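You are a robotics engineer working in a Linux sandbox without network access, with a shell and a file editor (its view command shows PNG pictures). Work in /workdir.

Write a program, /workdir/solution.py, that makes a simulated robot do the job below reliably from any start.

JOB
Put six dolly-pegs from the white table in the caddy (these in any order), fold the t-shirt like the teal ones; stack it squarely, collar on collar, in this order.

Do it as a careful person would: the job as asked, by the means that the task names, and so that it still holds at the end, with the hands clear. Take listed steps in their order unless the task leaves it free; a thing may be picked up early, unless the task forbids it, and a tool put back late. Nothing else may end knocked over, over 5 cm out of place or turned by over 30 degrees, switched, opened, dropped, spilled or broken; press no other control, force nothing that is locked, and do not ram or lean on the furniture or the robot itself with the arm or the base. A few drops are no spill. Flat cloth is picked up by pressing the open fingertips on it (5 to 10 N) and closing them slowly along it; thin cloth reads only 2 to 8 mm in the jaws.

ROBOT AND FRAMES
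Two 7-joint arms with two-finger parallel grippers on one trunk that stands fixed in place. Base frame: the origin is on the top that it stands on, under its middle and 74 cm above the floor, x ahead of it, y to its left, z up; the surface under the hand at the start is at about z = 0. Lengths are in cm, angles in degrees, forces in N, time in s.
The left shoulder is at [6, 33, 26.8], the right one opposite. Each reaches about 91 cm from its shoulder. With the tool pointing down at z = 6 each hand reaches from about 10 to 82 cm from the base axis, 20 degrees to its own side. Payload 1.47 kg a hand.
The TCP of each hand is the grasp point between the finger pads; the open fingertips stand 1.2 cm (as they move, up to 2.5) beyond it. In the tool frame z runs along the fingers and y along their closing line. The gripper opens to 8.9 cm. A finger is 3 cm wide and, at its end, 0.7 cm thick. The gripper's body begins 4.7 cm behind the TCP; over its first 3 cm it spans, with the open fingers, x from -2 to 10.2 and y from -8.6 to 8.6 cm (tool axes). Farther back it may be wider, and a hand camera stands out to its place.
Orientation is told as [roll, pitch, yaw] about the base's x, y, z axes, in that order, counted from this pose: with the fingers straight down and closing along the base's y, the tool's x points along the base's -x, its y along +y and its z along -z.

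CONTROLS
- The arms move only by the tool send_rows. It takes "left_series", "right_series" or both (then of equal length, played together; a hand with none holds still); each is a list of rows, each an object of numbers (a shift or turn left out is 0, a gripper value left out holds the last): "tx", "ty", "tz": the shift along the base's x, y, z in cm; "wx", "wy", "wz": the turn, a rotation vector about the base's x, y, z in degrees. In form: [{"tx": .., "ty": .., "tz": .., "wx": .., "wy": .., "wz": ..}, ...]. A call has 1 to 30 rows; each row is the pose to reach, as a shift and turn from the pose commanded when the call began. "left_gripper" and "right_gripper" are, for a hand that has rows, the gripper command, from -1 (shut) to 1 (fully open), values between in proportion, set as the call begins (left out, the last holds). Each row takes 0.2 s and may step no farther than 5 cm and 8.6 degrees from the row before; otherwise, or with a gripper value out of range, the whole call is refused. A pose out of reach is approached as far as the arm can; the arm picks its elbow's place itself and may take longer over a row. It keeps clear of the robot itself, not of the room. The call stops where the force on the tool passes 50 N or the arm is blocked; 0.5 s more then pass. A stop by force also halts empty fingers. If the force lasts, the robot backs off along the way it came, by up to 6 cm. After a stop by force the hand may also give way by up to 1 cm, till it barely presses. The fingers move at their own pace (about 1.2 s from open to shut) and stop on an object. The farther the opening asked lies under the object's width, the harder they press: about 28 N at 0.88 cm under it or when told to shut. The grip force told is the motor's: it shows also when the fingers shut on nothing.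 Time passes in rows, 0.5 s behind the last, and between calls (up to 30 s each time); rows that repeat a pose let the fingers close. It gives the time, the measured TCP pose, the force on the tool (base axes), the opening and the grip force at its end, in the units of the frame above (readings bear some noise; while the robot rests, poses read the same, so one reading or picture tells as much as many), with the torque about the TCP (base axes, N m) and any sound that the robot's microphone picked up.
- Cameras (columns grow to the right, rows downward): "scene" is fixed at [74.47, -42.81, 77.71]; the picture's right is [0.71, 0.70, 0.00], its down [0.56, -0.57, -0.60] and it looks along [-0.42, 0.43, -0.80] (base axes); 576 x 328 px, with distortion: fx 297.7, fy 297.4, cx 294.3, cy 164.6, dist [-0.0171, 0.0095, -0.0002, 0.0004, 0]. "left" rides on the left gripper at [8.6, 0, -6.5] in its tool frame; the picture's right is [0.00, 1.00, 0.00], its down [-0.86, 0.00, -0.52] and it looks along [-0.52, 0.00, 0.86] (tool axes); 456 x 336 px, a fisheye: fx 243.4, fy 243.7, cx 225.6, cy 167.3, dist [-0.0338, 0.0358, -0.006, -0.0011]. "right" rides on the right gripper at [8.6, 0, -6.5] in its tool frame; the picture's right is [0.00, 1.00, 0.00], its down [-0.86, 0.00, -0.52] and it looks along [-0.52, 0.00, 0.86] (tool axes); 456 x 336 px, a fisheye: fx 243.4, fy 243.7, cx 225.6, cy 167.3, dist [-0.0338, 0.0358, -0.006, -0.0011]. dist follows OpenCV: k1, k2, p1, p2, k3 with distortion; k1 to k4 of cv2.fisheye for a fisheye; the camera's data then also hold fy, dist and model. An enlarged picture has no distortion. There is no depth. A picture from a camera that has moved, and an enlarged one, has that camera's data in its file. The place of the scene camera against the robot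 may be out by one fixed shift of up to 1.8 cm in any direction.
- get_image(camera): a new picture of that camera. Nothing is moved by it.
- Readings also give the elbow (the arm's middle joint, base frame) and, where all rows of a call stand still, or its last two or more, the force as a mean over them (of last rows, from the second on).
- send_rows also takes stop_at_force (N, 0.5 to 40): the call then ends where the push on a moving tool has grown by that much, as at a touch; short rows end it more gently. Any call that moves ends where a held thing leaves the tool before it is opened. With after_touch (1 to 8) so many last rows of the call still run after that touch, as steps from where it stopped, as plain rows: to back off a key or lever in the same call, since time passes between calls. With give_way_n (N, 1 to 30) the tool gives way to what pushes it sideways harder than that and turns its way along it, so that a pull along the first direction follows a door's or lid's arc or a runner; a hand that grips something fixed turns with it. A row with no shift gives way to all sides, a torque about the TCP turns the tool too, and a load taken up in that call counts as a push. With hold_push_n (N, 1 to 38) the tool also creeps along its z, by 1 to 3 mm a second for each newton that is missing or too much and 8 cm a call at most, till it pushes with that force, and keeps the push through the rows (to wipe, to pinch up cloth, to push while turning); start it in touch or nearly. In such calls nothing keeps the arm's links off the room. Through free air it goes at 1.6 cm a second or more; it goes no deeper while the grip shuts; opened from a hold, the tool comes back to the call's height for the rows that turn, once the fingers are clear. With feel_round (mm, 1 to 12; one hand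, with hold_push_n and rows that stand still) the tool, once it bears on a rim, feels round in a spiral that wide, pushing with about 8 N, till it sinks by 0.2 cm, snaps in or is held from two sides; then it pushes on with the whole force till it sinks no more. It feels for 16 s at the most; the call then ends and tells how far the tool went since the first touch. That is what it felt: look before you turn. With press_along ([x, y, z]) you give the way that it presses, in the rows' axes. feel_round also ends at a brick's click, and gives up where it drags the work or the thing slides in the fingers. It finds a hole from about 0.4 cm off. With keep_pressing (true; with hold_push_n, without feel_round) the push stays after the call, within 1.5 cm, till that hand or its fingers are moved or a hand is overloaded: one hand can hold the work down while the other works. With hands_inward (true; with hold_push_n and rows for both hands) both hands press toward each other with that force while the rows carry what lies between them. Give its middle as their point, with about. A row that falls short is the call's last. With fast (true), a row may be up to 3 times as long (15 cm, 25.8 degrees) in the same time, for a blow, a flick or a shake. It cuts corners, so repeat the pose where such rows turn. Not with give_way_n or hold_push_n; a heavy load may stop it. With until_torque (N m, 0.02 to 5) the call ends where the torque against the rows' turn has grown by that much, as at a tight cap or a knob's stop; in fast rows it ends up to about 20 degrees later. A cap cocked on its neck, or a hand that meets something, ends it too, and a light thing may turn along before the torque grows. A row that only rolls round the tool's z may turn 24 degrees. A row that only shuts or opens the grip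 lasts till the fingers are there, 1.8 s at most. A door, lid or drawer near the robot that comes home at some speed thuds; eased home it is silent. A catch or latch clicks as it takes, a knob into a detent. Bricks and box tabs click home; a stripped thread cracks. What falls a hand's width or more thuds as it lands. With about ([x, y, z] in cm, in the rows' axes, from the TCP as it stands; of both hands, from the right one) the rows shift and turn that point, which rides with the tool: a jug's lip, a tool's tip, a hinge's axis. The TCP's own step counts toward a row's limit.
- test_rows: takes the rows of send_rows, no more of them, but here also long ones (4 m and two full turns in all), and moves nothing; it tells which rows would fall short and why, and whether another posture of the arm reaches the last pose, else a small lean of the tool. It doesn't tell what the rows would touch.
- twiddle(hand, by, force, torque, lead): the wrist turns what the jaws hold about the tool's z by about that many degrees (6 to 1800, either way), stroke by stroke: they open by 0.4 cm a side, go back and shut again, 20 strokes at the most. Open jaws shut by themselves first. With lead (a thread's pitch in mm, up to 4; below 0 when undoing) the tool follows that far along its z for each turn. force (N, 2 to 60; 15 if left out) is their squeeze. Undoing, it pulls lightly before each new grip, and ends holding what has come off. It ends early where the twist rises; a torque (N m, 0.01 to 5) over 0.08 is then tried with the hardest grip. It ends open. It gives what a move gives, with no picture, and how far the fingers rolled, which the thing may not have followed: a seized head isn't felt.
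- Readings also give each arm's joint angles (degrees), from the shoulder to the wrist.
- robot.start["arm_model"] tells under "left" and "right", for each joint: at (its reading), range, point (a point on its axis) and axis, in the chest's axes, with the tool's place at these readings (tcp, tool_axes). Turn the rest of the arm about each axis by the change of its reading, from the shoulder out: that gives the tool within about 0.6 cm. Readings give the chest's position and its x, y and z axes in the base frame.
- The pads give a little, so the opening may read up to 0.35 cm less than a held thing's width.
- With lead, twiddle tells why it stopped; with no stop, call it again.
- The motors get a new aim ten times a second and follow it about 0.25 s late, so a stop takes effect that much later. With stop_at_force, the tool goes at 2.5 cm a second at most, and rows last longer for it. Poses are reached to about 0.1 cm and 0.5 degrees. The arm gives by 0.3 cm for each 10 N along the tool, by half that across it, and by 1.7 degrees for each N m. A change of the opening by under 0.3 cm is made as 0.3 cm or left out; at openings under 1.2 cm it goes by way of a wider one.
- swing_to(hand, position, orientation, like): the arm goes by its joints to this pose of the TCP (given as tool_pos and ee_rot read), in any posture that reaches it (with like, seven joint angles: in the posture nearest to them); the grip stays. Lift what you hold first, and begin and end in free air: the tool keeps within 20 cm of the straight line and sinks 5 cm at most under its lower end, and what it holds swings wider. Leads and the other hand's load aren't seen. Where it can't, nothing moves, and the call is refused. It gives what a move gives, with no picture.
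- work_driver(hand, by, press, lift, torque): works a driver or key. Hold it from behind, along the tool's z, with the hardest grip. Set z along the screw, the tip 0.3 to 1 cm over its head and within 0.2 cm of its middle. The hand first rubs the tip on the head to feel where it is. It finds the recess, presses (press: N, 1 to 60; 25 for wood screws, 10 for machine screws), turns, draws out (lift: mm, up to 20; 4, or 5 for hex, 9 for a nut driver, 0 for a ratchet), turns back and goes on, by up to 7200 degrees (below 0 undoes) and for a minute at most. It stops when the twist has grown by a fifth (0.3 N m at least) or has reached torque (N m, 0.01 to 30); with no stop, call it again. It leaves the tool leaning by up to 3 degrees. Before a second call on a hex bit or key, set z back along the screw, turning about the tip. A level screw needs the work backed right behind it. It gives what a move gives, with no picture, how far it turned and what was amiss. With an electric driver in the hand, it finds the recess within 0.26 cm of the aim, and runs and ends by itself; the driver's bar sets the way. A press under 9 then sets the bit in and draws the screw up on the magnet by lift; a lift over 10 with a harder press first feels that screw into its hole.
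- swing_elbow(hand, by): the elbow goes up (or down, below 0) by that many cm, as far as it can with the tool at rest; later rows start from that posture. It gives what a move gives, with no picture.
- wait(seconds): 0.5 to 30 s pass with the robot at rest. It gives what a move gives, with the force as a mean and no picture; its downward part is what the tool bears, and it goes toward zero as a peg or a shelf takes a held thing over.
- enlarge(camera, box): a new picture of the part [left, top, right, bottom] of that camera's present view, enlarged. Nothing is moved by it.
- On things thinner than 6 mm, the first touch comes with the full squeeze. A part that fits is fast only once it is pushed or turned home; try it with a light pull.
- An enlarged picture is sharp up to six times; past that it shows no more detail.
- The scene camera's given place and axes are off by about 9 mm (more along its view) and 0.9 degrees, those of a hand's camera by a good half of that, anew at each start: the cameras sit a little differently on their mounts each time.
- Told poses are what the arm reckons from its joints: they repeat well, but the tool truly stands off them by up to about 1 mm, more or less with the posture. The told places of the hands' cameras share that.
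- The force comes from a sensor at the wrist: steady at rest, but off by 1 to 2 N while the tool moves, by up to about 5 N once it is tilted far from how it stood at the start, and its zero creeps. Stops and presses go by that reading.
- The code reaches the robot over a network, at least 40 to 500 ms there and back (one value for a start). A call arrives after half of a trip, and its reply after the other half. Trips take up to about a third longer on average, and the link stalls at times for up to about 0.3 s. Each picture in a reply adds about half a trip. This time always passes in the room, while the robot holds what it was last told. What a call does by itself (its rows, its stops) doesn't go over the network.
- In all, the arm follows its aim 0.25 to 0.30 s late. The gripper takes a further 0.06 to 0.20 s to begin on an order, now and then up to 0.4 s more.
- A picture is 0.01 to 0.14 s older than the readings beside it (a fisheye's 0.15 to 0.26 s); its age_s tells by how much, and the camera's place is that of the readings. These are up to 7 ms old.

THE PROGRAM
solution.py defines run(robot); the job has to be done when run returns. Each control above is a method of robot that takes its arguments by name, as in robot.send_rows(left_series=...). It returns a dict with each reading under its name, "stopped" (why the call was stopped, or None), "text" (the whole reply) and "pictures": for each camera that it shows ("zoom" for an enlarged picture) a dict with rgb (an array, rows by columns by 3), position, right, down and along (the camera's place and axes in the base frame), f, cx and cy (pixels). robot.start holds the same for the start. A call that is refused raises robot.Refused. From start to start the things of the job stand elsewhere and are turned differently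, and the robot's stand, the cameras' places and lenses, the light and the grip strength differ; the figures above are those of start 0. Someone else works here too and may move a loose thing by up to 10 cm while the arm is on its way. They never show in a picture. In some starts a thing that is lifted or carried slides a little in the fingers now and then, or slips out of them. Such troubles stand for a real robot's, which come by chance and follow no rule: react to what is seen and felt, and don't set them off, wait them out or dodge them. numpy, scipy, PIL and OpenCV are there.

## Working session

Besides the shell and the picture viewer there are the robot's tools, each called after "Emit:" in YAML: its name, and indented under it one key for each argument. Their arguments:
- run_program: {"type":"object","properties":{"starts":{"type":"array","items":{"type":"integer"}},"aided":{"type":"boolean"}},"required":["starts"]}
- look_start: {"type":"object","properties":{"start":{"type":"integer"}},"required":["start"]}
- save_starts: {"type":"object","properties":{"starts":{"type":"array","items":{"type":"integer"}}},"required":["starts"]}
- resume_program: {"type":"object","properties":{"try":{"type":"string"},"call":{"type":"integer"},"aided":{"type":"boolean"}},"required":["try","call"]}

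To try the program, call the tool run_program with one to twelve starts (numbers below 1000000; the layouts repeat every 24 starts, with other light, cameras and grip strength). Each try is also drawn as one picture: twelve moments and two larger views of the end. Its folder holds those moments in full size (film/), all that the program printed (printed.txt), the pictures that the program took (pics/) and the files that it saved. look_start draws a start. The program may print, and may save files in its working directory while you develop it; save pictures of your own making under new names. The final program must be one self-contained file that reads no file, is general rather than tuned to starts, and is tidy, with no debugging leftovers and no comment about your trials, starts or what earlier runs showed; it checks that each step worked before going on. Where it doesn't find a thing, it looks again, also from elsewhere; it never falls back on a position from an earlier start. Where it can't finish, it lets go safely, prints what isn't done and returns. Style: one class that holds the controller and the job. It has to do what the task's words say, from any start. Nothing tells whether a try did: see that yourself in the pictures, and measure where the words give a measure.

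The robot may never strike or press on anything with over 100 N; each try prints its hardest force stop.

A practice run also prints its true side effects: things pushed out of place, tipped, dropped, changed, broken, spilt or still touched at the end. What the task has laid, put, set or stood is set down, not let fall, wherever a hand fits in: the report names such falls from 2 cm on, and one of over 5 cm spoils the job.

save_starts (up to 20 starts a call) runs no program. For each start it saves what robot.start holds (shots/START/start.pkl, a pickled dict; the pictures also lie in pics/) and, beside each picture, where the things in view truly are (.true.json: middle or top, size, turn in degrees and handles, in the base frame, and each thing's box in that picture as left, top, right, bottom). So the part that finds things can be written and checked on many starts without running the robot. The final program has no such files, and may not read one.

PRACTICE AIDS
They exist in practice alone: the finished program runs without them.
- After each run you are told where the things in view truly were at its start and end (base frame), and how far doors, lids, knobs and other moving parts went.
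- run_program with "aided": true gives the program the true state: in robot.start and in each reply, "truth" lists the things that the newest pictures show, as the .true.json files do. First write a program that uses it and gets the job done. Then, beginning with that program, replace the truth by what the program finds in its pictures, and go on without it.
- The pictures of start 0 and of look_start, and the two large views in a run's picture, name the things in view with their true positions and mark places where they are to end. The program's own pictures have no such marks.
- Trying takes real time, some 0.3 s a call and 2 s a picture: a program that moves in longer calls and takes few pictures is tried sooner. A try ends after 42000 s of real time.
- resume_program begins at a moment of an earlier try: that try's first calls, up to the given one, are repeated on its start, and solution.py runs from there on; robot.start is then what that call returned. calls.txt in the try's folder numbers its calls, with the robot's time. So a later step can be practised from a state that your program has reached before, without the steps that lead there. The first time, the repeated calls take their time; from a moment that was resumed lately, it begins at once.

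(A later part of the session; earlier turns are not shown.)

```bash
cd /workdir && cat src/5_cloth.py src/6_main.py; cat dev/mk2.sh dev/log.py dev/side.py dev/neat.py dev/sv.py
```

```text
    # ---------------------------------------------------------------------- pile

    def pushes(self, pile, lengths, lean):
        """Ways to slide the pile along an arc with two fingertips against one of its sides.

        Gives, for each, the pile's places on the way, the left hand's poses and a cost.
        """
        face, slip, bend, length = np.array(list(product(
            range(0, 360, 90), range(-32, 33, 4), np.linspace(-1.2, 1.2, 7), lengths))).T[..., None]
        gone = length * np.linspace(0, 1, 5)
        turned = bend * gone
        chords = (gone * np.sinc(turned / 360))[..., None] * unit(pile[2] + face + slip + turned / 2)
        places = pile + np.dstack([chords, turned])
        facing = places + np.dstack([0 * chords, face + 0 * turned])
        depth, reach = (np.where(face % 180, *PILE_SIZE[::order]) / 2 for order in (-1, 1))
        # The fingers stand either side of the line along which the push has to act.
        aside = np.clip(-depth * np.tan(np.radians(slip)) - 1.1 * bend, 5.5 - reach, reach - 5.5)
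        poses = withdrawn(pose(beside(facing, -depth - 1.4, aside), 1.05, facing[..., 2] + 180, lean), -1.3)
        behind = poses[:, [0, -1]] + np.pad(2.5 * unit(poses[:, [0, -1], 3]), ((0, 0), (0, 0), (0, 4)))
        poses = np.concatenate([behind[:, :1], poses, behind[:, 1:]], 1)
        return places, poses, ((slip / 22) ** 2 + 0.02 * np.abs(turned[:, -1:]))[:, 0]

    def push_room(self, poses):
        way = np.concatenate([raised(poses[:, :1], 11), poses[:, [0, 3, -2]]], 1)
        return np.minimum(self.ease({LEFT: way}), self.room_by_caddy(poses[:, 0]))

    def push(self, poses, kind):
        """Makes one push; False if the pile was not where it had been seen."""
        if not (self.go_alone(LEFT, raised(poses[0], 11)) and self.in_place(LEFT, kind, PILE_HEIGHT + 3)):
            return False
        down = self.move({LEFT: poses[0]}, step=0.5, stop_at_force=5)
        if down:
            self.move({LEFT: poses[1]}, step=0.6)
            self.move({LEFT: poses[2:]}, step=1.4)
        self.move({LEFT: raised(self.pose_of(LEFT), 12)})
        return down

    def berths(self, pile):
        """Pushes after which both hands can lay the shirt on the pile: its places, the poses, the costs."""
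        places, poses, costs = self.pushes(pile, np.arange(0, 43, 3.0), 0)
        length = np.linalg.norm(places[:, -1, :2] - pile[:2], axis=1)
        keep = ((np.linalg.norm(places[:, -1, :2] - self.base[RIGHT], axis=1) < 90)
                & (np.linalg.norm(places[:, -1, :2] - self.base[LEFT], axis=1) > 22)
                & (self.on_table(spread(places[:, -1], PILE_SIZE)).min(1) > -2)
                & ((length > 0) | (costs == 0)))
        places, poses, costs, length = places[keep], poses[keep], costs[keep], length[keep]
        room = np.minimum(self.ease(self.laying(places[:, -1:])),
                          np.where(length > 0, self.push_room(poses), np.inf))
        costs += 0.1 * length + (length > 0) + np.maximum(3 - room, 0)
        for scatter in (PUSH_SCATTER, -PUSH_SCATTER):
            costs += np.clip(-3 * self.ease(self.laying(places[:, -1:] + scatter)), 0, 3)
        order = np.argsort(costs)
        order = order[room[order] > 0]
        return places[order], poses[order], costs[order]

    def plan_berth(self, strips, strip_costs):
        """The best pair of a place for the strip and a push of the pile that keeps clear of it."""
        size, plan, least = [self.seen["shirt"].size[0], STRIP_WIDTH], None, 100
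        for places, poses, cost in zip(*self.berths(self.seen["pile"].place)):
            if cost + strip_costs.min() > least:
                break
            room = apart(strips[:, None], size, places, PILE_SIZE).min(1)
            costs = cost + strip_costs + 0.7 * np.maximum(5 - room, 0) + 100 * (room < 1.5)
            best = np.argsort(costs)[:20]
            if costs[best[0]] < least:
                room = self.ease(self.carrying(strips[best], places[-1]))
                costs = costs[best] + 2 * np.maximum(1 - room, 0) + 100 * (room < -0.9)
                if costs.min() < least:
                    plan, least = (strips[best[costs.argmin()]], places[-1], poses), costs.min()
        if plan is None:
            raise RuntimeError("there is no room to fold the shirt onto the pile")
        return plan

    def fetch_pile(self):
        """Slides the pile to where both hands can lay the shirt on it."""
        pile = self.measure("pile", self.seen["pile"].place, 42)
        for _ in range(4):
            if self.ease(self.laying(pile.place)) > 0:
                return
            _, berth, poses = self.plan_berth(self.seen["strip"].place[None], np.zeros(1))
            pushed = self.push(poses, "pile")
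            if pushed and self.pile_home is None:
                self.pile_home = pile.place
            pile = self.measure("pile", berth if pushed else pile.place, 42)
        raise RuntimeError("the pile could not be brought within reach of both hands")

    def return_pile(self):
        """Slides the pile, with whatever lies on it, back to where it was."""
        kind = "stack" if "stack" in self.seen else "pile"
        for _ in range(5):
            if self.pile_home is None:
                return
            pile = self.seen[kind].place

            def miss(places):
                off = places - self.pile_home
                return np.hypot(np.linalg.norm(off[..., :2], axis=-1), wrap(off[..., 2]) / 6)

            if miss(pile) < 2.5:
                return
            places, poses, costs = self.pushes(pile, np.arange(1, 45, 1.0), 25)
            best = np.argsort(miss(places[:, -1]) + 0.3 * costs)[:400]
            best = best[self.push_room(poses[best]) > 0]
            if not len(best):
                break
            self.measure(kind, places[best[0], -1] if self.push(poses[best[0]], kind) else pile, 44)
        raise RuntimeError("the pile is not quite back in its place")

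    # --------------------------------------------------------------------- shirt

    def on_table(self, points):
        """How far points lie within the area that is known to be table, because things lay there."""
        hull = ConvexHull(self.table_marks).equations
        return -(points @ hull[:, :2].T + hull[:, 2]).max(-1)

    def side_holds(self, place, over, z, stretch=0.0):
        """Both hands on one line along the shirt, the left at the hem and the right at the shoulder.

        over runs from 0 at the strip's near edge, where the shirt is pinched, to 1 at its far edge.
        """
        half = (self.seen["shirt"].size[0] + stretch) / 2
        across = self.side * STRIP_WIDTH * (0.5 - over)
        return {hand: pose(beside(place, along, across), z, place[..., 2] + 180)
                for hand, along in ((LEFT, half - HEM_IN), (RIGHT, SHOULDER_IN - half))}

    def middle_holds(self, place, along, z, slack=0.0, across=0.0):
        """Both hands on one line across the strip, one at either edge."""
        half = ((self.seen["strip"].waist if "strip" in self.seen else STRIP_WIDTH) - slack) / 2
        yaw, corner = place[..., 2] - 90, 1.2 * np.sin(np.radians(SLANT))
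        return {LEFT: pose(beside(place, along, across + half - LEFT_IN), z, yaw),
                RIGHT: pose(beside(place, along, across - half + RIGHT_IN), z + corner, yaw, SLANT)}

    def leaning(self, holds, floor=0.0):
        """Fills in both hands' ways and rolls each wrist toward the middle of its arm's reach.

        The hands roll about the line between them, which leaves the cloth smooth, and only
        well above the floor.
        """
        ways = {}
        for hand, corners in holds.items():
            count = corners.shape[-2]
            ticks = np.linspace(0, count - 1, 3 * count - 2)
            way = np.maximum(1 - np.abs(ticks[:, None] - np.arange(count)), 0) @ corners
            offset = way[..., :2] - self.base[hand]
            lean = np.interp(np.linalg.norm(offset, axis=-1), LEAN_RADII, LEANS)
            lean *= np.clip((way[..., 2] - floor - 1.5) / 10, 0, 1)
            way[..., 5] += lean * np.sin(np.radians(way[..., 3] - bearing(offset)))
            ways[hand] = way
        return ways

    def reaching_shirt(self):
        """The way down to one side of the spread shirt."""
        return self.leaning(self.side_holds(self.seen["shirt"].place, 0, np.array([13.7, 0.7])))

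    def lifting(self, strip):
        """The way that lifts the shirt by its side until it hangs over the strip's place."""
        shirt = self.seen["shirt"]
        places = shirt.place + (strip - shirt.place) * np.array([[0.05], [0.35], [1]])
        heights = np.array([10, 24, (shirt.size[1] + STRIP_WIDTH) / 2 + 0.8])
        return self.leaning(self.side_holds(places, np.array([0.1, 0.2, 0.2]), heights, SIDE_STRETCH))

    def zigzag(self, strip):
        """The way that lays the far sleeve down, turns back over it and ends on the near sleeve."""
        heights = np.array([(self.seen["shirt"].size[1] + STRIP_WIDTH) / 2 - 0.9, STRIP_WIDTH + 0.5, 1])
        return self.leaning(self.side_holds(strip, np.array([0.22, 1.08, 0.03]), heights, SIDE_STRETCH))

    def reaching_strip(self, strip):
        """The way down to the strip's middle, from poses that leave the hands well apart."""
        return self.leaning(self.middle_holds(strip, MIDDLE, np.array([14, 6, 1.2]), np.array([-12, 0, 0])))

    def picking(self, strip):
        """The way that lifts the strip by its middle."""
        heights = np.array([1.2, PILE_HEIGHT + LAY_HEIGHT[0]])
        return self.leaning(self.middle_holds(strip, MIDDLE, heights, np.array([0, MIDDLE_SLACK])))

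    def carrying(self, strip, pile):
        """The way that takes the hanging strip over the pile's collar end."""
        places = np.linspace(advanced(strip, MIDDLE), advanced(pile, LAY_ALONG[0]), 3, axis=-2)
        return self.leaning(self.middle_holds(places, 0.0, PILE_HEIGHT + LAY_HEIGHT[0], MIDDLE_SLACK))

    def laying(self, pile):
        """The way that sets the hanging strip's ends on the pile's collar end and lays it over the pile."""
        holds = self.middle_holds(pile, LAY_ALONG, PILE_HEIGHT + LAY_HEIGHT, MIDDLE_SLACK, LAY_ACROSS)
        return self.leaning(holds, PILE_HEIGHT)

    def plan_strip(self):
        """Chooses the side to lift the shirt by, and where to lay the strip so that both folds can be made."""
        for self.side in (-1, 1):
            if self.ease(self.reaching_shirt()) > 0:
                break
        shirt, caddy = self.seen["shirt"], self.seen["caddy"]
        size = [shirt.size[0], STRIP_WIDTH]
        strips = shirt.place + list(product(range(-12, 19, 2), range(-27, 22, 3), range(-20, 71, 10)))
        room = np.min([self.on_table(spread(strips, size)).min(1) + 4,
                       apart(strips, size, caddy.place, caddy.size) - 2,
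                       (gap(strips[:, None], size, self.posts[:, :2]) - self.posts[:, 3]).min(1) - 3], 0)
        strips, room = strips[room > 0], room[room > 0]
        for way in (self.zigzag, self.picking, self.lifting, self.reaching_strip):
            room = np.minimum(room, self.ease(way(strips[:, None])))
            strips, room = strips[room > 0], room[room > 0]
            if not len(strips):
                raise RuntimeError("there is no room to fold the shirt")
        change = strips - shirt.place
        costs = 0.08 * np.linalg.norm(change[:, :2], axis=1) + 0.02 * np.abs(change[:, 2])
        return self.plan_berth(strips, costs + np.maximum(3 - room, 0))[0]

    def hover(self, ways, opening):
        """Brings both hands to the start of their ways, one after the other from their own sides."""
        for hand in HANDS:
            self.park(hand)
        self.grip(HANDS, opening)
        if not all(self.swing(hand, ways[hand][0]) for hand in HANDS):
            raise RuntimeError("the hands could not be brought to the shirt")

    def pinch(self, ways, opening, least):
        """Presses the open fingertips on the cloth and shuts them along it; True if both got a fold.

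        A fold thinner than least lacks the lower layers, and is spread out and pinched again.
        """
        self.move(ways, step=2.5)
        rest = {hand: self.now[hand + "_ft_force"][2] for hand in HANDS}
        hands = HANDS
        for again in range(3):
            press = dict(hold_push_n=PINCH_FORCE + again, press_along=[0, 0, -1])
            for _ in range(4):
                self.grip(hands, opening + 0.7 * again, rows=3, **press)
                if all(self.now[hand + "_ft_force"][2] - rest[hand] > 0.6 * PINCH_FORCE for hand in hands):
                    break
            self.grip(hands, 0, rows=2, **press)
            self.holding.update(hands)
            self.move({hand: [raised(self.pose_of(hand), 0.8)] * 3 for hand in hands})
            hands = [hand for hand in HANDS if self.opening(hand) < least]
            if not hands:
                break
        if self.holds_cloth(0.6 * least):
            return True
        self.let_go(opening)
        return False

    def holds_cloth(self, least):
        return all(self.opening(hand) > least for hand in HANDS)

    def carry(self, ways, step=3.0):
        """Takes the cloth along both hands' ways and makes sure that it is still held."""
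        if not self.move(ways, step=step):
            raise RuntimeError("an arm was stopped while it carried the shirt")
        if not self.holds_cloth(0.12):
            raise RuntimeError("the shirt slipped out of the fingers")

    def let_go(self, opening=3.0, away=(0, 0)):
        """Opens both hands a little and lifts them clear of the cloth."""
        self.grip(HANDS, opening)
        self.holding.clear()
        here = {hand: self.pose_of(hand) for hand in HANDS}
        self.move({hand: here[hand] + [[*away, 5, 0, 0, 0], [*away, 14, 0, 0, 0]] for hand in HANDS})

    def fold_sides(self):
        """Turns the spread shirt into a strip with both sides tucked under."""
        pile = self.measure("pile", self.search("pile", LEFT).centre, 42)
        self.table_marks += [*spread(pile.place, pile.size), *self.seen["shirt"].outline[::5],
                             *spread(self.seen["caddy"].place, self.seen["caddy"].size)]
        for _ in range(4):
            shirt = self.measure("shirt", self.seen["shirt"].centre, 60, yaw=self.seen["shirt"].place[2] + 180)
            strip = self.plan_strip()
            ways = self.reaching_shirt()
            self.hover(ways, SIDE_OPENING)
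            if all(self.in_place(hand, "shirt", 1) for hand in HANDS) and self.pinch(ways, SIDE_OPENING, SIDE_FOLD):
                break
        else:
            raise RuntimeError("the shirt could not be picked up")
        self.carry(self.lifting(strip))
        self.grip(HANDS, 0, rows=2)
        self.carry(self.zigzag(strip), step=1.5)
        self.let_go(away=self.side * unit(strip[2] + 90))
        size = self.measure("strip", strip, 50, yaw=strip[2] + 90).size
        if np.abs(size - [shirt.size[0], PILE_SIZE[1]]).max() > 2 * NEAT:
            raise RuntimeError("the shirt's sides did not fold under")

    def fold_onto_pile(self):
        """Lifts the strip across its middle and lays it, halved, onto the pile."""
        for _ in range(4):
            strip = self.seen["strip"].place
            ways = self.reaching_strip(strip)
            self.hover(ways, MIDDLE_OPENING)
            if self.in_place(LEFT, "strip", 2) and self.pinch(ways, MIDDLE_OPENING, MIDDLE_FOLD):
                break
            self.measure("strip", strip, 50, yaw=strip[2] + 90)
        else:
            raise RuntimeError("the strip could not be picked up")
        pile = self.seen["pile"].place
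        self.carry(self.picking(strip))
        self.carry(self.carrying(strip, pile))
        self.grip(HANDS, 0)
        self.carry(self.laying(pile))
        self.let_go(away=unit(pile[2]))
        stack = self.measure("stack", pile, 44)
        corners = relative(pile, spread(stack.place, stack.size))
        edges = np.array([-corners.min(0), corners.max(0)]) - PILE_SIZE / 2
        if max(np.abs(edges).max(), np.abs(stack.size - PILE_SIZE).max()) > NEAT:
            raise RuntimeError("the shirt does not lie squarely on the pile")


    # ----------------------------------------------------------------------- job

    def survey(self):
        """Finds the shirt and calibrates both hands' cameras on its print."""
        self.park(RIGHT)
        self.search("print", LEFT)
        self.calibrate(LEFT)
        self.measure("shirt", self.seen["print"].centre + [3, 0], 60, yaw=180)
        self.calibrate(RIGHT)
        self.pegs.clear()

    def set_down_whatever_is_held(self):
        """Lowers what the hands still hold until they touch, and lets go."""
        if self.holding:
            ways = {hand: self.pose_of(hand) * [1, 1, 0, 1, 0, 0] + [0, 0, 1, 0, 0, 0] for hand in self.holding}
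            self.move(ways, step=1, stop_at_force=5)
            self.grip(ways, 3.0)
            self.holding.clear()
            self.move({hand: raised(self.pose_of(hand), 12) for hand in ways})

    def attempt(self, outcome, *steps):
        """Runs steps; if one fails, lets go safely and tells what is not done."""
        try:
            for step in steps:
                step()
            return True
        except (RuntimeError, self.robot.Refused) as trouble:
            print(f"Not done: {outcome} ({trouble}).")
            self.set_down_whatever_is_held()
            return False

    def work(self):
        if self.attempt("stowing the pegs, folding and stacking the shirt", self.survey):
            self.attempt("stowing the pegs", self.put_pegs_away)
            self.attempt("folding and stacking the shirt", self.fold_sides, self.fetch_pile, self.fold_onto_pile)
            self.attempt("putting the pile back", self.return_pile)
        for hand in HANDS:
            self.park(hand)


def run(robot):
    Laundry(robot).work()
#!/bin/bash
cd /workdir; cat src/[1-6]_*.py "$@" > solution.py; python3 -m py_compile solution.py


# ---- development logging
import builtins, time, traceback
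_log = open("log.txt", "w"); _t0 = time.time()
np.set_printoptions(precision=2, suppress=True, linewidth=220)
def log(*a): builtins.print(*a, file=_log, flush=True)
def print(*a): log("PRINT", *a); builtins.print(*a)
def _state(J):
    n = J.now
    return f"[{time.time()-_t0:4.0f} t={n['clock']:.0f}] " + " | ".join(f"{h[0]} {J.pose_of(h).round(1)} F{n[h+'_ft_force']} w{n[h+'_gripper_width']} g{n[h+'_gripper_force']}" for h in HANDS) + (f" STOP {n['stopped']}" if n.get('stopped') else "")
def _brief(v):
    if isinstance(v, SimpleNamespace): return {k: np.round(np.asarray(x, float), 2).tolist() for k, x in vars(v).items() if k not in ('pixels', 'outline')}
    if isinstance(v, np.ndarray): return v.round(1).tolist() if v.size < 14 else v.shape
    if isinstance(v, (list, tuple)): return [_brief(x) for x in v]
    if isinstance(v, dict): return {k: _brief(x) for k, x in v.items()} if 'rgb' not in v else 'pic'
    return v
def _wrap(name, state=False, args=True):
    f = getattr(Laundry, name)
    def g(self, *a, **k):
        r = f(self, *a, **k)
        log(name, _brief(a) if args else '', '->', _brief(r), _state(self) if state else '')
        return r
    setattr(Laundry, name, g)
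for _n in dir(Laundry):
    if _n in ('measure', 'plan_peg', 'in_place', 'push', 'pinch', 'fold_sides', 'fetch_pile', 'fold_onto_pile', 'return_pile', 'put_pegs_away', 'take_peg', 'set_peg_down', 'fit_mount', 'search') or _n.startswith(('plan_', 'check_')): _wrap(_n, args=_n not in ('fit_mount', 'take_peg', 'plan_peg', 'pinch', 'push', 'plan_berth'))
_send = Laundry.send
def _s(self, rows, opening=None, **o):
    r = _send(self, rows, opening, **o); log('  send', len(next(iter(rows.values()))), opening, {k: v for k, v in o.items()}, _state(self))
    if 'short' in self.now['text']: log('   TEXT', self.now['text'][:400])
    return r
Laundry.send = _s
_swing = Laundry.swing
def _sw(self, hand, goal):
    r = _swing(self, hand, goal); log('  swing', hand, goal.round(1), 'ok' if r else 'FAILED ' + _state(self), np.round(self.now[hand + '_joint angles']), ('STOP ' + self.now['stopped']) if self.now.get('stopped') else '')
    return r
Laundry.swing = _sw
_pic = Laundry.picture
def _p(self, hand):
    rep = self.robot.get_image(camera=hand); self.truth = rep.get('truth') or []; self.npic = getattr(self, 'npic', 0) + 1
    log('  pic', hand, self.npic)
    return self.classify(hand, rep['pictures'][hand])
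Laundry.picture = _p
_run = run
def run(robot):
    _st = robot.swing_to
    def st(**k):
        try: return _st(**k)
        except robot.Refused as e: log('   REFUSED', str(e)[:200]); raise
    try: robot.swing_to = st
    except Exception: pass
    try: _run(robot)
    except Exception: log(traceback.format_exc()); raise
def _q(J): return " ".join(f"{h[0]}q{np.round(J.now[h+'_joint angles']).astype(int).tolist()}" for h in HANDS)
_carry = Laundry.carry
def _c(self, ways, *a, **k):
    try: _carry(self, ways, *a, **k)
    finally: log('carry', _q(self), 'w', [self.opening(h) for h in HANDS], 'off', [np.round(np.linalg.norm(self.pose_of(h)[:3] - ways[h][-1, :3]), 1).item() for h in HANDS])
Laundry.carry = _c
def sideviews(self):
    P = self.seen['pile'].place
    for hand, face in ((LEFT, 90), (RIGHT, 90), (LEFT, -90), (LEFT, 0)):
        for pitch, back, z in ((-30, 17, 9), (-15, 15, 10)):
            g = pose(beside(P + [0, 0, face], -back - 2 * (face == 0)), z, P[2] + face, pitch)
            if getattr(self, 'did', None) != face and self.ease({hand: g[None]}) > 0 and self.go_alone(hand, g): self.picture(hand); log('sideview', self.npic); self.did = face
_fop = Laundry.fold_onto_pile
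def _fop2(self): _fop(self); sideviews(self)
Laundry.fold_onto_pile = _fop2
# neat.py run start... : strip and stack in their own frames
import sys,glob,re,ast,os; sys.path.insert(0,'/workdir/dev'); from cam import *
def unit(a): return np.array([np.cos(np.radians(a)),np.sin(np.radians(a))])
def view(f,place,L,W,z,s=12):
    p=load(f); U,V=np.meshgrid(np.arange(-L,L,1/s),np.arange(-W,W,1/s),indexing='ij')
    P=place[:2]+U[...,None]*unit(place[2])+V[...,None]*unit(place[2]+90)
    uv=project(p,np.dstack([P,np.full_like(U,z)])).astype(np.float32)
    return cv2.remap(p['rgb'],uv[...,0],uv[...,1],cv2.INTER_CUBIC)
def rect(im,l,w,col,s=12):
    c=np.array(im.shape[1::-1])/2; cv2.rectangle(im,tuple((c-[w*s/2,l*s/2]).astype(int).tolist()),tuple((c+[w*s/2,l*s/2]).astype(int).tolist()),col,1)
def events(d):
    fs=[f for f in sorted(glob.glob(d+'/pics/*.png'),key=lambda f:int(os.path.basename(f).split('_')[0])) if not os.path.basename(f).startswith('000')]
    out=[];n=0
    for l in open(d+'/log.txt'):
        if l.startswith('  pic'): n=int(l.split()[2])
        m=re.match(r"measure \['(\w+)'.*-> (\{.*\})",l)
        if m: out.append((m[1],ast.literal_eval(m[2]),n))
    return out,fs
if __name__=='__main__':
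  cols=[]
  for st in sys.argv[2:]:
    d=glob.glob(f'/workdir/runs/{sys.argv[1]}_start{st}')[0]; ev,fs=events(d)
    npic=max(e[2] for e in ev); tot=int([l for l in open(d+'/log.txt') if l.startswith('  pic')][-1].split()[2]); F=lambda n:fs[n-tot-1]
    ims=[np.zeros((600,336,3),np.uint8),np.zeros((360,336,3),np.uint8)]
    S=[e for e in ev if e[0]=='strip']; K=[i for i,e in enumerate(ev) if e[0]=='stack']
    if S: ims[0]=view(F(S[0][2]),np.array(S[0][1]['place']),25,14,.8); rect(ims[0],44,18,(255,255,0)); cv2.putText(ims[0],f"{st} {S[0][1]['size']}",(3,14),0,.5,(0,0,255))
    if K:
        e=ev[K[0]]; P=[x for x in ev[:K[0]] if x[0]=='pile'][-1]
        ims[1]=view(F(e[2]),np.array(P[1]['place']),15,14,5.5); rect(ims[1],21.5,17.75,(0,255,255)); rect(ims[1],24,20.25,(255,0,0)); cv2.putText(ims[1],f"{e[1]['size']}",(3,14),0,.5,(0,0,255))
    cols.append(np.vstack(ims))
  im=np.hstack(cols) if len(cols)<7 else np.vstack([np.hstack((cols+[cols[0]*0]*6)[i:i+6]) for i in (0,6)])
  Image.fromarray(im).resize((im.shape[1]*3//4,im.shape[0]*3//4),Image.LANCZOS).save('/tmp/o.png')
import sys; sys.path.insert(0,'/workdir/dev'); from neat import *
rows=[]
for st in sys.argv[2:]:
    d=glob.glob(f'/workdir/runs/{sys.argv[1]}_start{st}')[0]; ev,fs=events(d); L=open(d+'/log.txt').read()
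    tot=int(re.findall(r'  pic \w+ (\d+)',L)[-1]); F=lambda n:fs[n-tot-1]
    ims=[cv2.resize(np.array(Image.open(F(int(n))).convert('RGB'))[125:225,100:356][::-1,::-1],(512,200),interpolation=cv2.INTER_CUBIC) for n in re.findall(r'sideview (\d+)',L)]
    ims=([cv2.resize(np.array(Image.open(F(int(n))).convert('RGB')),(356,200),interpolation=cv2.INTER_AREA) for n in re.findall(r'zoomview (\d+)',L)]+[np.zeros((200,356,3),np.uint8)])[:1]+ims+[np.zeros((200,512,3),np.uint8)]*3; cv2.putText(ims[0],st,(3,14),0,.5,(255,0,0)); rows.append(np.hstack(ims[:3]))
rows=[cv2.resize(r,None,fx=.7,fy=.7,interpolation=cv2.INTER_AREA) for r in rows]; rows+=[rows[0]*0]*(len(rows)%2)
Image.fromarray(np.vstack([np.hstack(rows[i:i+2]) for i in range(0,len(rows),2)])).save('/tmp/o.png')
```

```bash
cd /workdir && python3 dev/neat.py 022 49 62 65 69 48 51 52 54 56 58 64 71; ls runs/022_start64 runs/022_start64/pics | head -30
```

```text
runs/022_start64:
calls.txt
film
film.png
log.txt
pics
printed.txt
solution.py

runs/022_start64/pics:
000_left.json
000_left.png
000_right.json
000_right.png
000_scene.json
000_scene.png
004_left.json
004_left.png
006_left.json
006_left.png
009_left.json
009_left.png
011_left.json
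011_left.png
013_left.json
013_left.png
016_left.json
016_left.png
018_left.json
018_left.png
```

View /tmp/o.png

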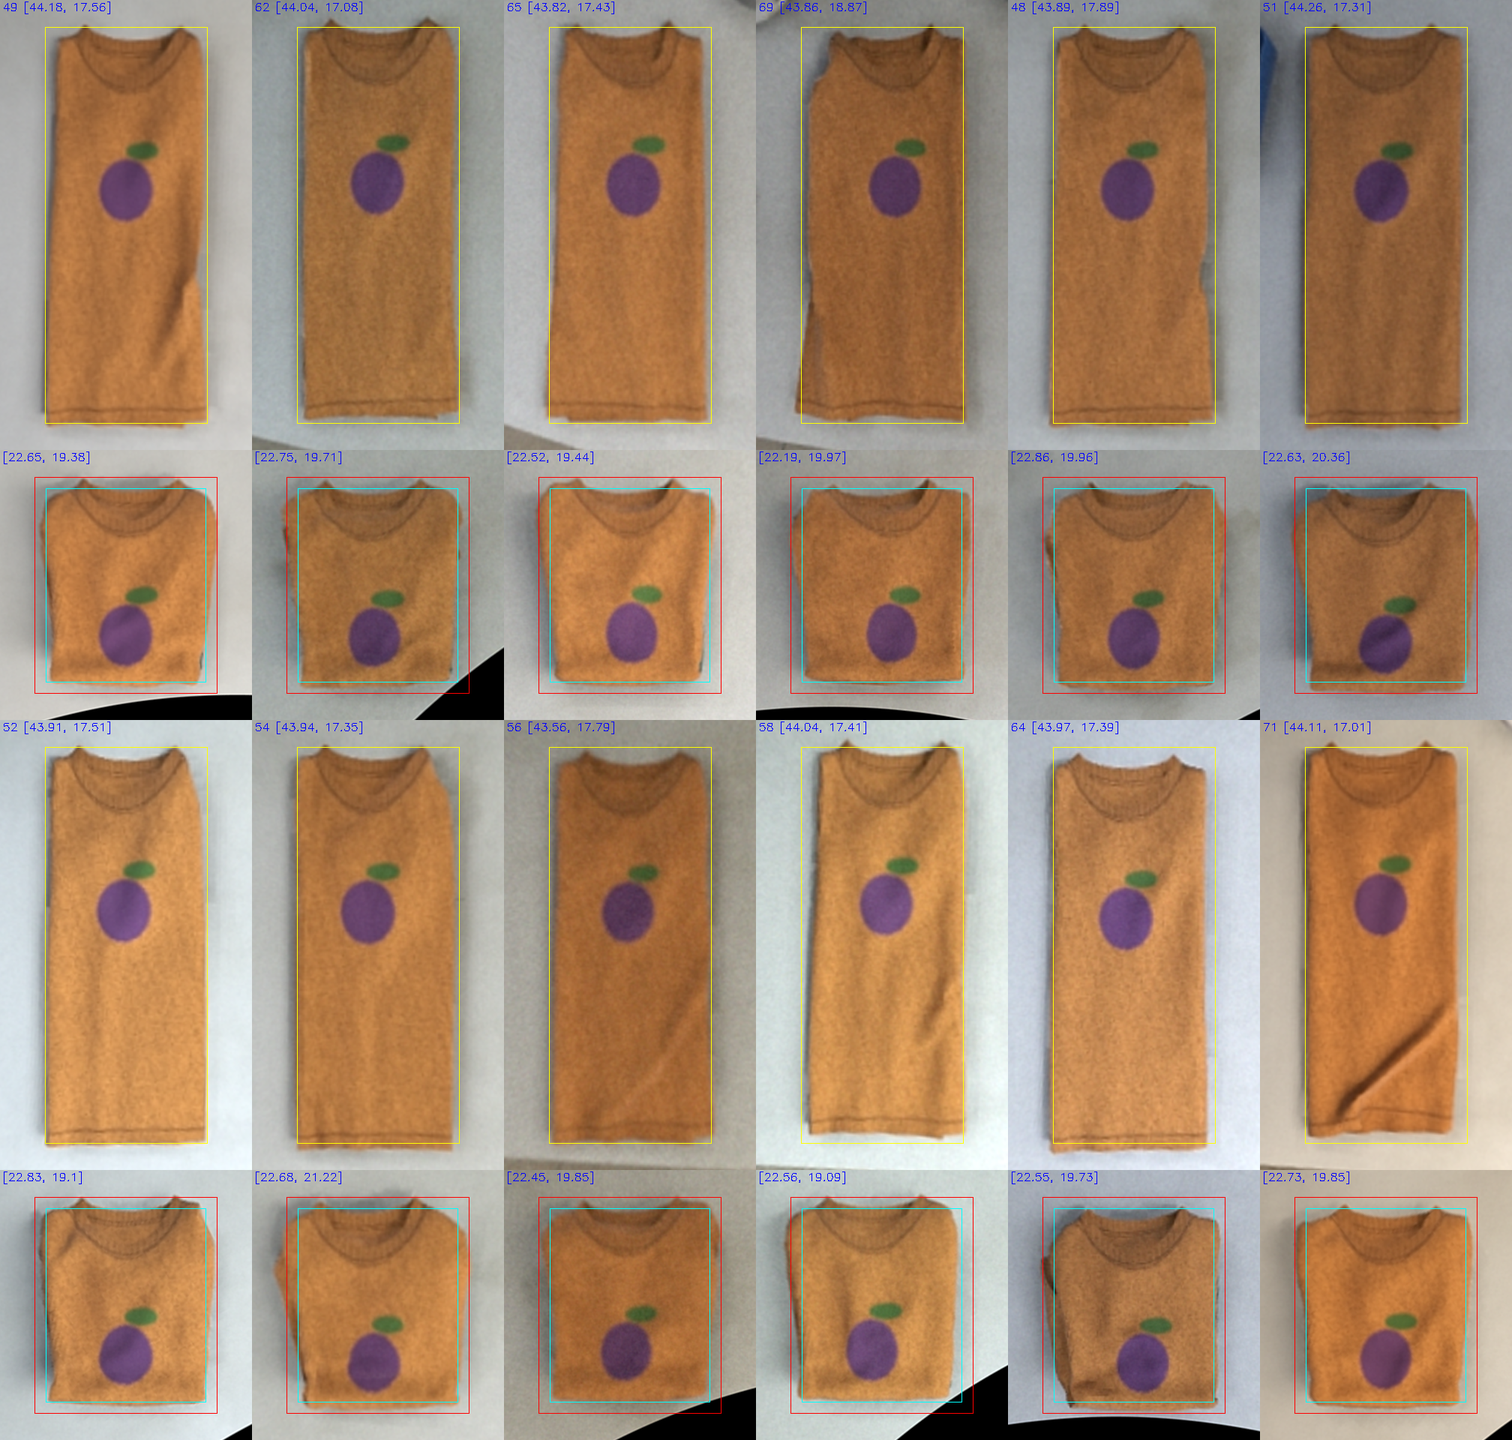

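```bash
cd /workdir && python3 dev/sv.py 022 49 62 65 69 48 51 52 54 56 58 64 71
```

```text
(no output)
```

View /tmp/o.png

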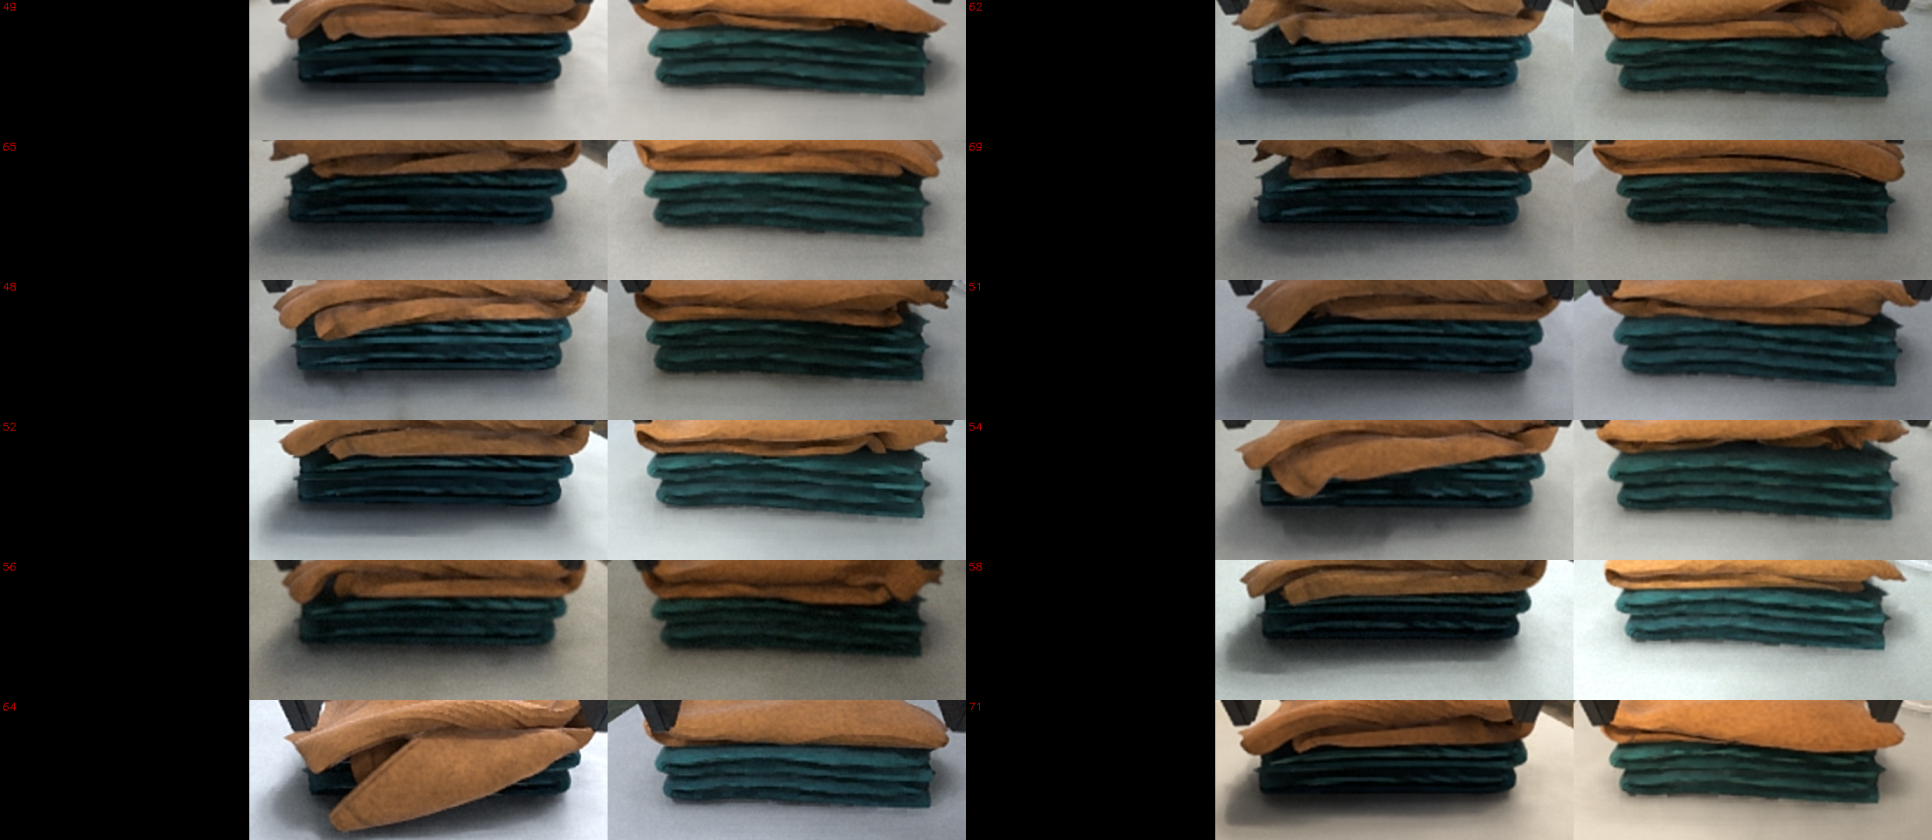

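```bash
cd /workdir && grep -n "fold_sides" runs/022_start64/log.txt; awk '/plan_strip/{f=1} f' runs/022_start64/log.txt | cut -c1-330 | head -90; tail -45 runs/022_start64/calls.txt | cut -c1-150
```

```text
262:fold_sides [] -> None 
plan_strip [] -> [38.5, 12.5, 1.4] 
  swing left [ 35.1  57.4  28.  220.    0.    0. ] ok [-39. -19.  -1. 124.  -0.  76.   0.] 
  send 1 3.5 {} [ 379 t=358] l [  35.1   57.4   28.  -140.2    0.    -0.1] F[-0.1, -0.3, 0.6] w3.53 g0.1 | r [ 35.1 -57.4  28.  140.2   0.2   0. ] F[0.2, 0.0, 0.1] w3.47 g0.1
  swing left [ 60.9  10.8  13.7 181.4   0.    6.3] ok [19. 25.  1. 96.  7. 58. 18.] 
  swing right [ 22.9   9.9  13.7 181.4   0.    0. ] ok [ 68.   3.   0. 125.   0.  52.  67.] 
  pic left 50
in_place ['left', 'shirt', 1] -> True 
  pic right 51
in_place ['right', 'shirt', 1] -> True 
  send 7 None {} [ 400 t=368] l [  60.9   10.8    0.7 -178.6    0.     0.1] F[0.0, 0.1, 0.4] w3.53 g0.0 | r [  22.9    9.8    0.7 -178.7   -0.1    0. ] F[0.2, -0.6, 0.2] w3.47 g0.0
  send 3 3.5 {'hold_push_n': 8, 'press_along': [0, 0, -1]} [ 420 t=369] l [  61.    10.7    0.2 -178.7    0.1    0.1] F[-2.3, -0.2, 6.9] w3.56 g0.8 | r [  22.9   10.     0.2 -178.7    0.    -0.2] F[-0.8, -1.3, 7.7] w3.53 g0.7
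  send 2 0 {'hold_push_n': 8, 'press_along': [0, 0, -1]} [ 480 t=371] l [  61.1   10.6    0.2 -178.7    0.4    0.3] F[-2.0, 1.0, 9.3] w0.4 g28.0 | r [  23.    10.1    0.2 -178.8    0.2   -0.6] F[0.8, -0.7, 7.5] w0.36 g27.7
  send 3 None {} [ 524 t=372] l [  60.9   10.7    0.5 -178.7    0.1    0.2] F[-0.4, -0.1, 0.8] w0.4 g27.7 | r [  22.9    9.8    0.5 -178.7    0.1   -0.2] F[0.4, -0.1, 0.3] w0.36 g27.7
pinch  -> True 
  send 16 None {} [ 675 t=376] l [  59.1    8.1   34.6 -178.5   -0.1    6.3] F[-1.1, -0.1, 0.2] w0.4 g27.8 | r [  20.6    7.1   34.6 -178.5    0.1    0.2] F[1.0, -0.3, -0.7] w0.36 g28.1
carry lq[21, 22, 2, 65, 5, 90, 25] rq[65, -9, 5, 104, 1, 86, 68] w [0.4, 0.36] off [0.0, 0.1]
  send 2 0 {} [ 694 t=378] l [  59.     8.1   34.6 -178.4   -0.1    6.3] F[-1.1, -0.2, 0.3] w0.4 g27.8 | r [  20.6    7.1   34.6 -178.5    0.1    0.2] F[0.9, -0.5, -0.5] w0.36 g28.0
  send 30 None {} [ 831 t=384] l [  59.1   10.1    5.4 -178.6    0.1    2.3] F[-1.0, -0.4, 0.5] w0.4 g27.7 | r [  20.6    9.2    5.4 -178.5   -0.2   -0.2] F[1.0, -0.1, -0.3] w0.36 g28.2
  send 5 None {} [ 881 t=386] l [  59.2    5.3    1.  -178.6    0.1    0.6] F[-1.3, 0.1, 1.3] w0.4 g28.1 | r [  20.7    4.4    1.  -178.5   -0.2   -0.2] F[0.9, -0.1, 0.1] w0.36 g28.6
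carry lq[27, 38, 1, 96, 0, 45, 29] rq[66, 9, 3, 143, 0, 28, 67] w [0.4, 0.36] off [0.1, 0.0]
  send 1 3.0 {} [ 909 t=388] l [  59.2    5.4    1.  -178.7    0.2    0.1] F[-0.3, -0.5, 0.7] w3.01 g0.1 | r [  20.7    4.4    1.  -178.5   -0.2   -0.2] F[0.1, -0.7, 0.1] w2.95 g0.1
  send 5 None {} [ 935 t=390] l [  59.2    4.4   15.  -178.7    0.2    0.1] F[-0.3, -0.4, 0.7] w3.01 g0.1 | r [  20.7    3.5   15.  -178.5   -0.1   -0.2] F[0.0, -0.8, -0.2] w2.95 g0.0
  send 1 8.9 {} [ 937 t=391] l [  59.2    4.4   15.  -178.7    0.1    0.1] F[-0.3, -0.3, 0.7] w8.84 g0.0 | r [  20.7    3.4   15.  -178.5   -0.1   -0.2] F[0.0, -0.5, -0.3] w2.95 g0.1
  swing right [ 35.1 -57.4  28.  140.    0.    0. ] ok [-39. -20.  -1. 124.  -0.  75.   0.] 
  swing left [38.3 18.1 38.9 91.4 17.   0. ] ok [ 13. -27.  -0. 115.  16.  88. -76.] 
  pic left 52
measure ['strip', [38.5, 12.5, 1.4], 50] -> {'area': 726.45, 'whole': 1.0, 'centre': [39.18, 12.0], 'place': [38.64, 11.92, 2.79], 'size': [43.97, 17.39], 'waist': 16.91} 
fold_sides [] -> None 
  swing left [ 42.3  58.2  30.9 214.7  17.    0. ] ok [-35. -22.   0. 127.   0.  58.   0.] 
  pic left 53
measure ['pile', [46.9, 61.4, 27.0], 42] -> {'area': 345.05, 'whole': 1.0, 'centre': [47.2, 61.41], 'place': [46.95, 61.36, 27.55], 'size': [21.71, 17.77]} 
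plan_berth  -> [[38.6, 11.9, 2.8], [44.1, 37.8, -1.2], (7, 6)] 
  swing left [ 45.   75.4  10.8 477.6   0.    0. ] ok [ -47.   26.   -1.   99.    1.   56. -110.] 
  pic left 54
in_place ['left', 'pile', 7.2] -> True 
  send 23 None {'stop_at_force': 5} [ 959 t=411] l [ 45.   75.4  -0.3 117.7   0.1   0.1] F[-0.1, -0.2, 0.8] w8.84 g0.0 | r [ 35.1 -57.4  28.  140.    0.2   0. ] F[0.3, 0.0, -0.3] w2.95 g0.2
  send 5 None {} [ 961 t=413] l [ 46.2  73.2  -0.2 117.2  -0.3  -0.2] F[-0.4, 0.2, 0.7] w8.84 g0.0 | r [ 35.1 -57.4  28.  140.    0.2   0. ] F[0.3, -0.5, -0.1] w2.95 g0.1
  send 22 None {} [ 971 t=418] l [49.2 51.  -0.3 89.1 -0.  -0.2] F[-0.2, -0.3, 0.7] w8.84 g0.1 | r [ 35.1 -57.4  28.  140.    0.2   0. ] F[0.4, -0.2, -0.1] w2.95 g0.1
  send 3 None {} [ 973 t=420] l [49.1 51.  11.7 89.1 -0.1 -0.3] F[-0.3, 0.1, 0.8] w8.84 g0.1 | r [ 35.1 -57.4  28.  140.    0.2   0. ] F[0.4, -0.3, -0.2] w2.95 g0.2
push  -> True 
  swing left [ 44.5  37.8  32.1 187.2   6.2   0. ] ok [ -8. -23.   0. 122.   0.  75.   0.] 
  pic left 55
measure ['pile', [44.1, 37.8, -1.2], 42] -> {'area': 340.2, 'whole': 1.0, 'centre': [46.48, 37.9], 'place': [46.22, 37.94, 2.6], 'size': [21.58, 17.71]} 
plan_berth  -> [[38.6, 11.9, 2.8], [45.9, 35.0, 1.4], (7, 6)] 
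  swing left [ 47.4  51.4  10.8 452.6   0.    0. ] ok [ -18.    4.   -6.  129.    1.   47. -112.] 
  pic left 56
in_place ['left', 'pile', 7.2] -> True 
  send 22 None {'stop_at_force': 5} [1005 t=443] l [47.4 51.4 -0.2 92.7  0.  -0.1] F[-0.3, 0.0, 0.9] w8.84 g0.0 | r [ 35.1 -57.4  28.  140.    0.2   0. ] F[0.1, -0.4, -0.4] w2.95 g0.0
  send 5 None {} [1007 t=445] l [47.6 48.8 -0.2 92.6 -0.  -0.1] F[-0.5, 0.5, 0.6] w8.84 g0.0 | r [ 35.1 -57.4  28.  140.    0.2   0. ] F[0.2, 0.0, -0.2] w2.95 g0.0
  send 6 None {} [1010 t=447] l [47.3 48.3 -0.2 91.2 -0.1  0.4] F[-0.1, -0.1, 0.7] w8.84 g0.0 | r [ 35.1 -57.4  28.  140.    0.2   0. ] F[0.1, -0.1, -0.1] w2.95 g0.1
  send 3 None {} [1011 t=448] l [47.3 48.3 11.7 91.2 -0.2  0.3] F[-0.2, 0.0, 0.7] w8.84 g0.1 | r [ 35.1 -57.4  28.  140.    0.2   0. ] F[0.4, -0.2, 0.0] w2.95 g0.1
push  -> True 
  swing left [ 41.9  34.8  32.5 182.8   3.6   0. ] ok [ -3. -27.  -0. 123.   0.  80.   0.] 
  pic left 57
measure ['pile', [45.9, 35.0, 1.4], 42] -> {'area': 339.8, 'whole': 1.0, 'centre': [46.65, 35.04], 'place': [46.47, 34.99, 4.06], 'size': [21.38, 17.78]} 
fetch_pile [] -> None 
  swing left [ 35.1  57.4  28.  220.    0.    0. ] ok [-39. -19.  -2. 124.  -0.  76.   0.] 
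  send 1 5.0 {} [1018 t=455] l [  35.1   57.4   28.  -140.    -0.2    0.2] F[-0.2, 0.1, 0.9] w4.97 g0.0 | r [ 35.1 -57.4  28.  140.    0.2   0. ] F[0.2, -0.1, 0.0] w4.97 g0.1
  swing left [ 39.   24.4  14.  -87.2   0.  -13. ] ok [ 11.  -9.   2. 136.   4.  66. 103.] 
  swing right [ 40.2   0.8  14.7 -87.2  33.    0. ] ok [ 31.  -3.   4. 138.  50.  37. -96.] 
  pic left 58
in_place ['left', 'strip', 2] -> True 
  send 10 None {} [1035 t=465] l [ 39.3  18.4   1.3 -86.9   0.2  -0.1] F[-0.2, 0.1, 0.9] w4.97 g0.1 | r [ 39.8   6.9   1.9 -87.3  33.2   0.1] F[0.3, 0.0, 0.3] w4.97 g0.1
  send 3 5.0 {'hold_push_n': 8, 'press_along': [0, 0, -1]} [1065 t=466] l [ 39.3  18.4   0.6 -86.8   0.2  -0.1] F[-0.4, -0.1, 1.3] w4.97 g0.1 | r [ 39.9   6.8   1.1 -87.2  33.3   0.2] F[-0.7, -0.6, 4.2] w4.97 g0.1
  send 3 5.0 {'hold_push_n': 8, 'press_along': [0, 0, -1]} [1100 t=468] l [ 39.3  18.4   0.3 -86.8   0.1   0. ] F[-0.2, -0.1, 4.3] w4.97 g0.1 | r [ 39.9   6.9   1.  -87.2  33.3   0.1] F[-2.0, -1.1, 7.6] w5.0 g0.8
  send 3 5.0 {'hold_push_n': 8, 'press_along': [0, 0, -1]} [1138 t=469] l [ 39.4  18.4   0.2 -86.8   0.1   0. ] F[-1.0, 0.7, 8.0] w5.0 g1.3 | r [ 39.9   6.8   1.  -87.2  33.3   0.1] F[-1.5, -1.2, 7.7] w5.0 g0.7
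  send 2 0 {'hold_push_n': 8, 'press_along': [0, 0, -1]} [1232 t=472] l [ 39.6  18.3   0.6 -86.7  -0.1   0.7] F[1.0, 0.7, 8.1] w0.72 g18.8 | r [ 40.1   7.    1.2 -87.3  33.2   0.3] F[1.1, 0.8, 8.0] w0.72 g18.4
  send 3 None {} [1284 t=473] l [ 39.3  18.4   1.  -86.8   0.    0.3] F[0.4, -0.5, 1.6] w0.65 g16.7 | r [ 39.8   6.8   1.6 -87.3  32.9  -0.2] F[0.1, 0.7, 0.8] w0.68 g18.0
pinch  -> True 
  send 10 None {} [1368 t=476] l [ 39.3  18.2  27.  -87.3  -0.1  -8.8] F[-0.1, -0.3, 0.3] w0.65 g15.6 | r [ 39.9   7.1  27.6 -87.5  32.9   2.7] F[-0.1, 0.0, -0.4] w0.65 g17.0
carry lq[13, -15, 7, 120, 5, 83, 112] rq[36, -9, 5, 124, 35, 46, -73] w [0.65, 0.65] off [0.1, 0.1]
  send 13 None {} [1430 t=479] l [ 33.6  40.2  26.9 -85.9   0.3 -22.7] F[0.2, -0.5, 0.4] w0.59 g15.3 | r [ 34.4  29.3  27.7 -85.7  33.1  15.6] F[-0.3, -0.1, -0.3] w0.65 g16.2
carry lq[0, -17, -10, 122, -5, 98, 85] rq[51, 15, 15, 103, 2, 27, -36] w [0.59, 0.65] off [0.1, 0.1]
  send 1 0 {} [1448 t=480] l [ 33.6  40.2  26.9 -85.9   0.4 -22.7] F[0.2, -0.5, 0.3] w0.59 g15.3 | r [ 34.4  29.3  27.7 -85.7  33.1  15.6] F[-0.1, 0.2, -0.3] w0.65 g16.5
  send 16 None {} [1578 t=485] l [ 55.   41.8   6.  -85.9  -0.3  -0.2] F[-0.7, 0.0, 1.2] w0.59 g15.0 | r [ 55.7  30.9   6.7 -86.2  33.1   2.7] F[-0.2, -0.2, 0.7] w0.65 g16.7
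carry lq[0, 17, -10, 121, 5, 43, 80] rq[36, 66, 22, 52, 6, 40, -56] w [0.59, 0.65] off [0.0, 0.2]
  send 1 3.0 {} [1624 t=487] l [ 55.   41.8   6.  -85.9  -0.3  -0.2] F[-0.2, -0.1, 0.9] w3.01 g0.1 | r [ 55.7  30.9   6.7 -86.2  33.1   2.7] F[0.0, -0.3, 0.1] w3.04 g0.1
  send 5 None {} [1653 t=489] l [ 56.   41.9  20.  -85.9  -0.3  -0.2] F[-0.3, -0.1, 0.7] w3.01 g0.0 | r [ 56.6  30.8  20.6 -86.1  33.    2.5] F[-0.1, -0.1, 0.3] w3.04 g0.1
  send 1 8.9 {} [1654 t=491] l [ 56.   41.9  20.  -85.9  -0.3  -0.2] F[-0.4, -0.1, 0.7] w8.87 g0.0 | r [ 56.6  30.8  20.6 -86.1  32.9   2.5] F[0.0, 0.0, 0.0] w3.04 g0.1
  swing right [ 35.1 -57.4  28.  140.    0.    0. ] ok [-37. -20.  -3. 124.  -1.  76.   1.] 
  swing left [ 42.5  34.8  34.4 182.8   3.8   0. ] ok [ -2. -25.  -0. 119.  -0.  82.   0.] 
  pic left 59
measure ['stack', [46.5, 35.0, 4.1], 44] -> {'area': 388.69, 'whole': 1.0, 'centre': [46.64, 34.18], 'place': [46.42, 33.6, 3.04], 'size': [22.55, 19.73]} 
fold_onto_pile [] -> None 
  swing left [ 47.7  18.    9.   94.1 -30.    0. ] ok [ 31.  18.   1. 115. -26.  68. -39.] 
  pic left 60
sideview 60
  swing left [ 45.3  51.9   9.  -85.9 -30.    0. ] ok [-39.  16.   0. 118.  27.  67.  40.] 
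  pic left 61
sideview 61
215 419.7 s send_rows
216 422.9 s swing_to
217 423.1 s get_image
218 437.6 s swing_to
219 437.9 s get_image
220 443.2 s send_rows
221 445.0 s send_rows
222 446.9 s send_rows
223 448.3 s send_rows
224 451.4 s swing_to
225 451.6 s get_image
226 453.5 s swing_to
227 455.1 s send_rows
228 458.0 s swing_to
229 461.7 s swing_to
230 461.9 s get_image
231 464.8 s send_rows
232 466.2 s send_rows
233 467.6 s send_rows
234 468.9 s send_rows
235 471.7 s send_rows
236 473.1 s send_rows
237 475.9 s send_rows
238 479.3 s send_rows
239 480.2 s send_rows
240 485.0 s send_rows
241 486.6 s send_rows
242 488.9 s send_rows
243 490.9 s send_rows
244 493.8 s swing_to
245 496.4 s swing_to
246 496.6 s get_image
247 498.7 s swing_to
248 499.0 s get_image
249 502.4 s swing_to
250 502.7 s get_image
251 506.7 s swing_to
252 506.9 s get_image
253 512.2 s send_rows
254 514.0 s send_rows
255 520.0 s send_rows
256 521.4 s send_rows
257 524.7 s swing_to
258 524.9 s get_image
259 526.3 s swing_to
```

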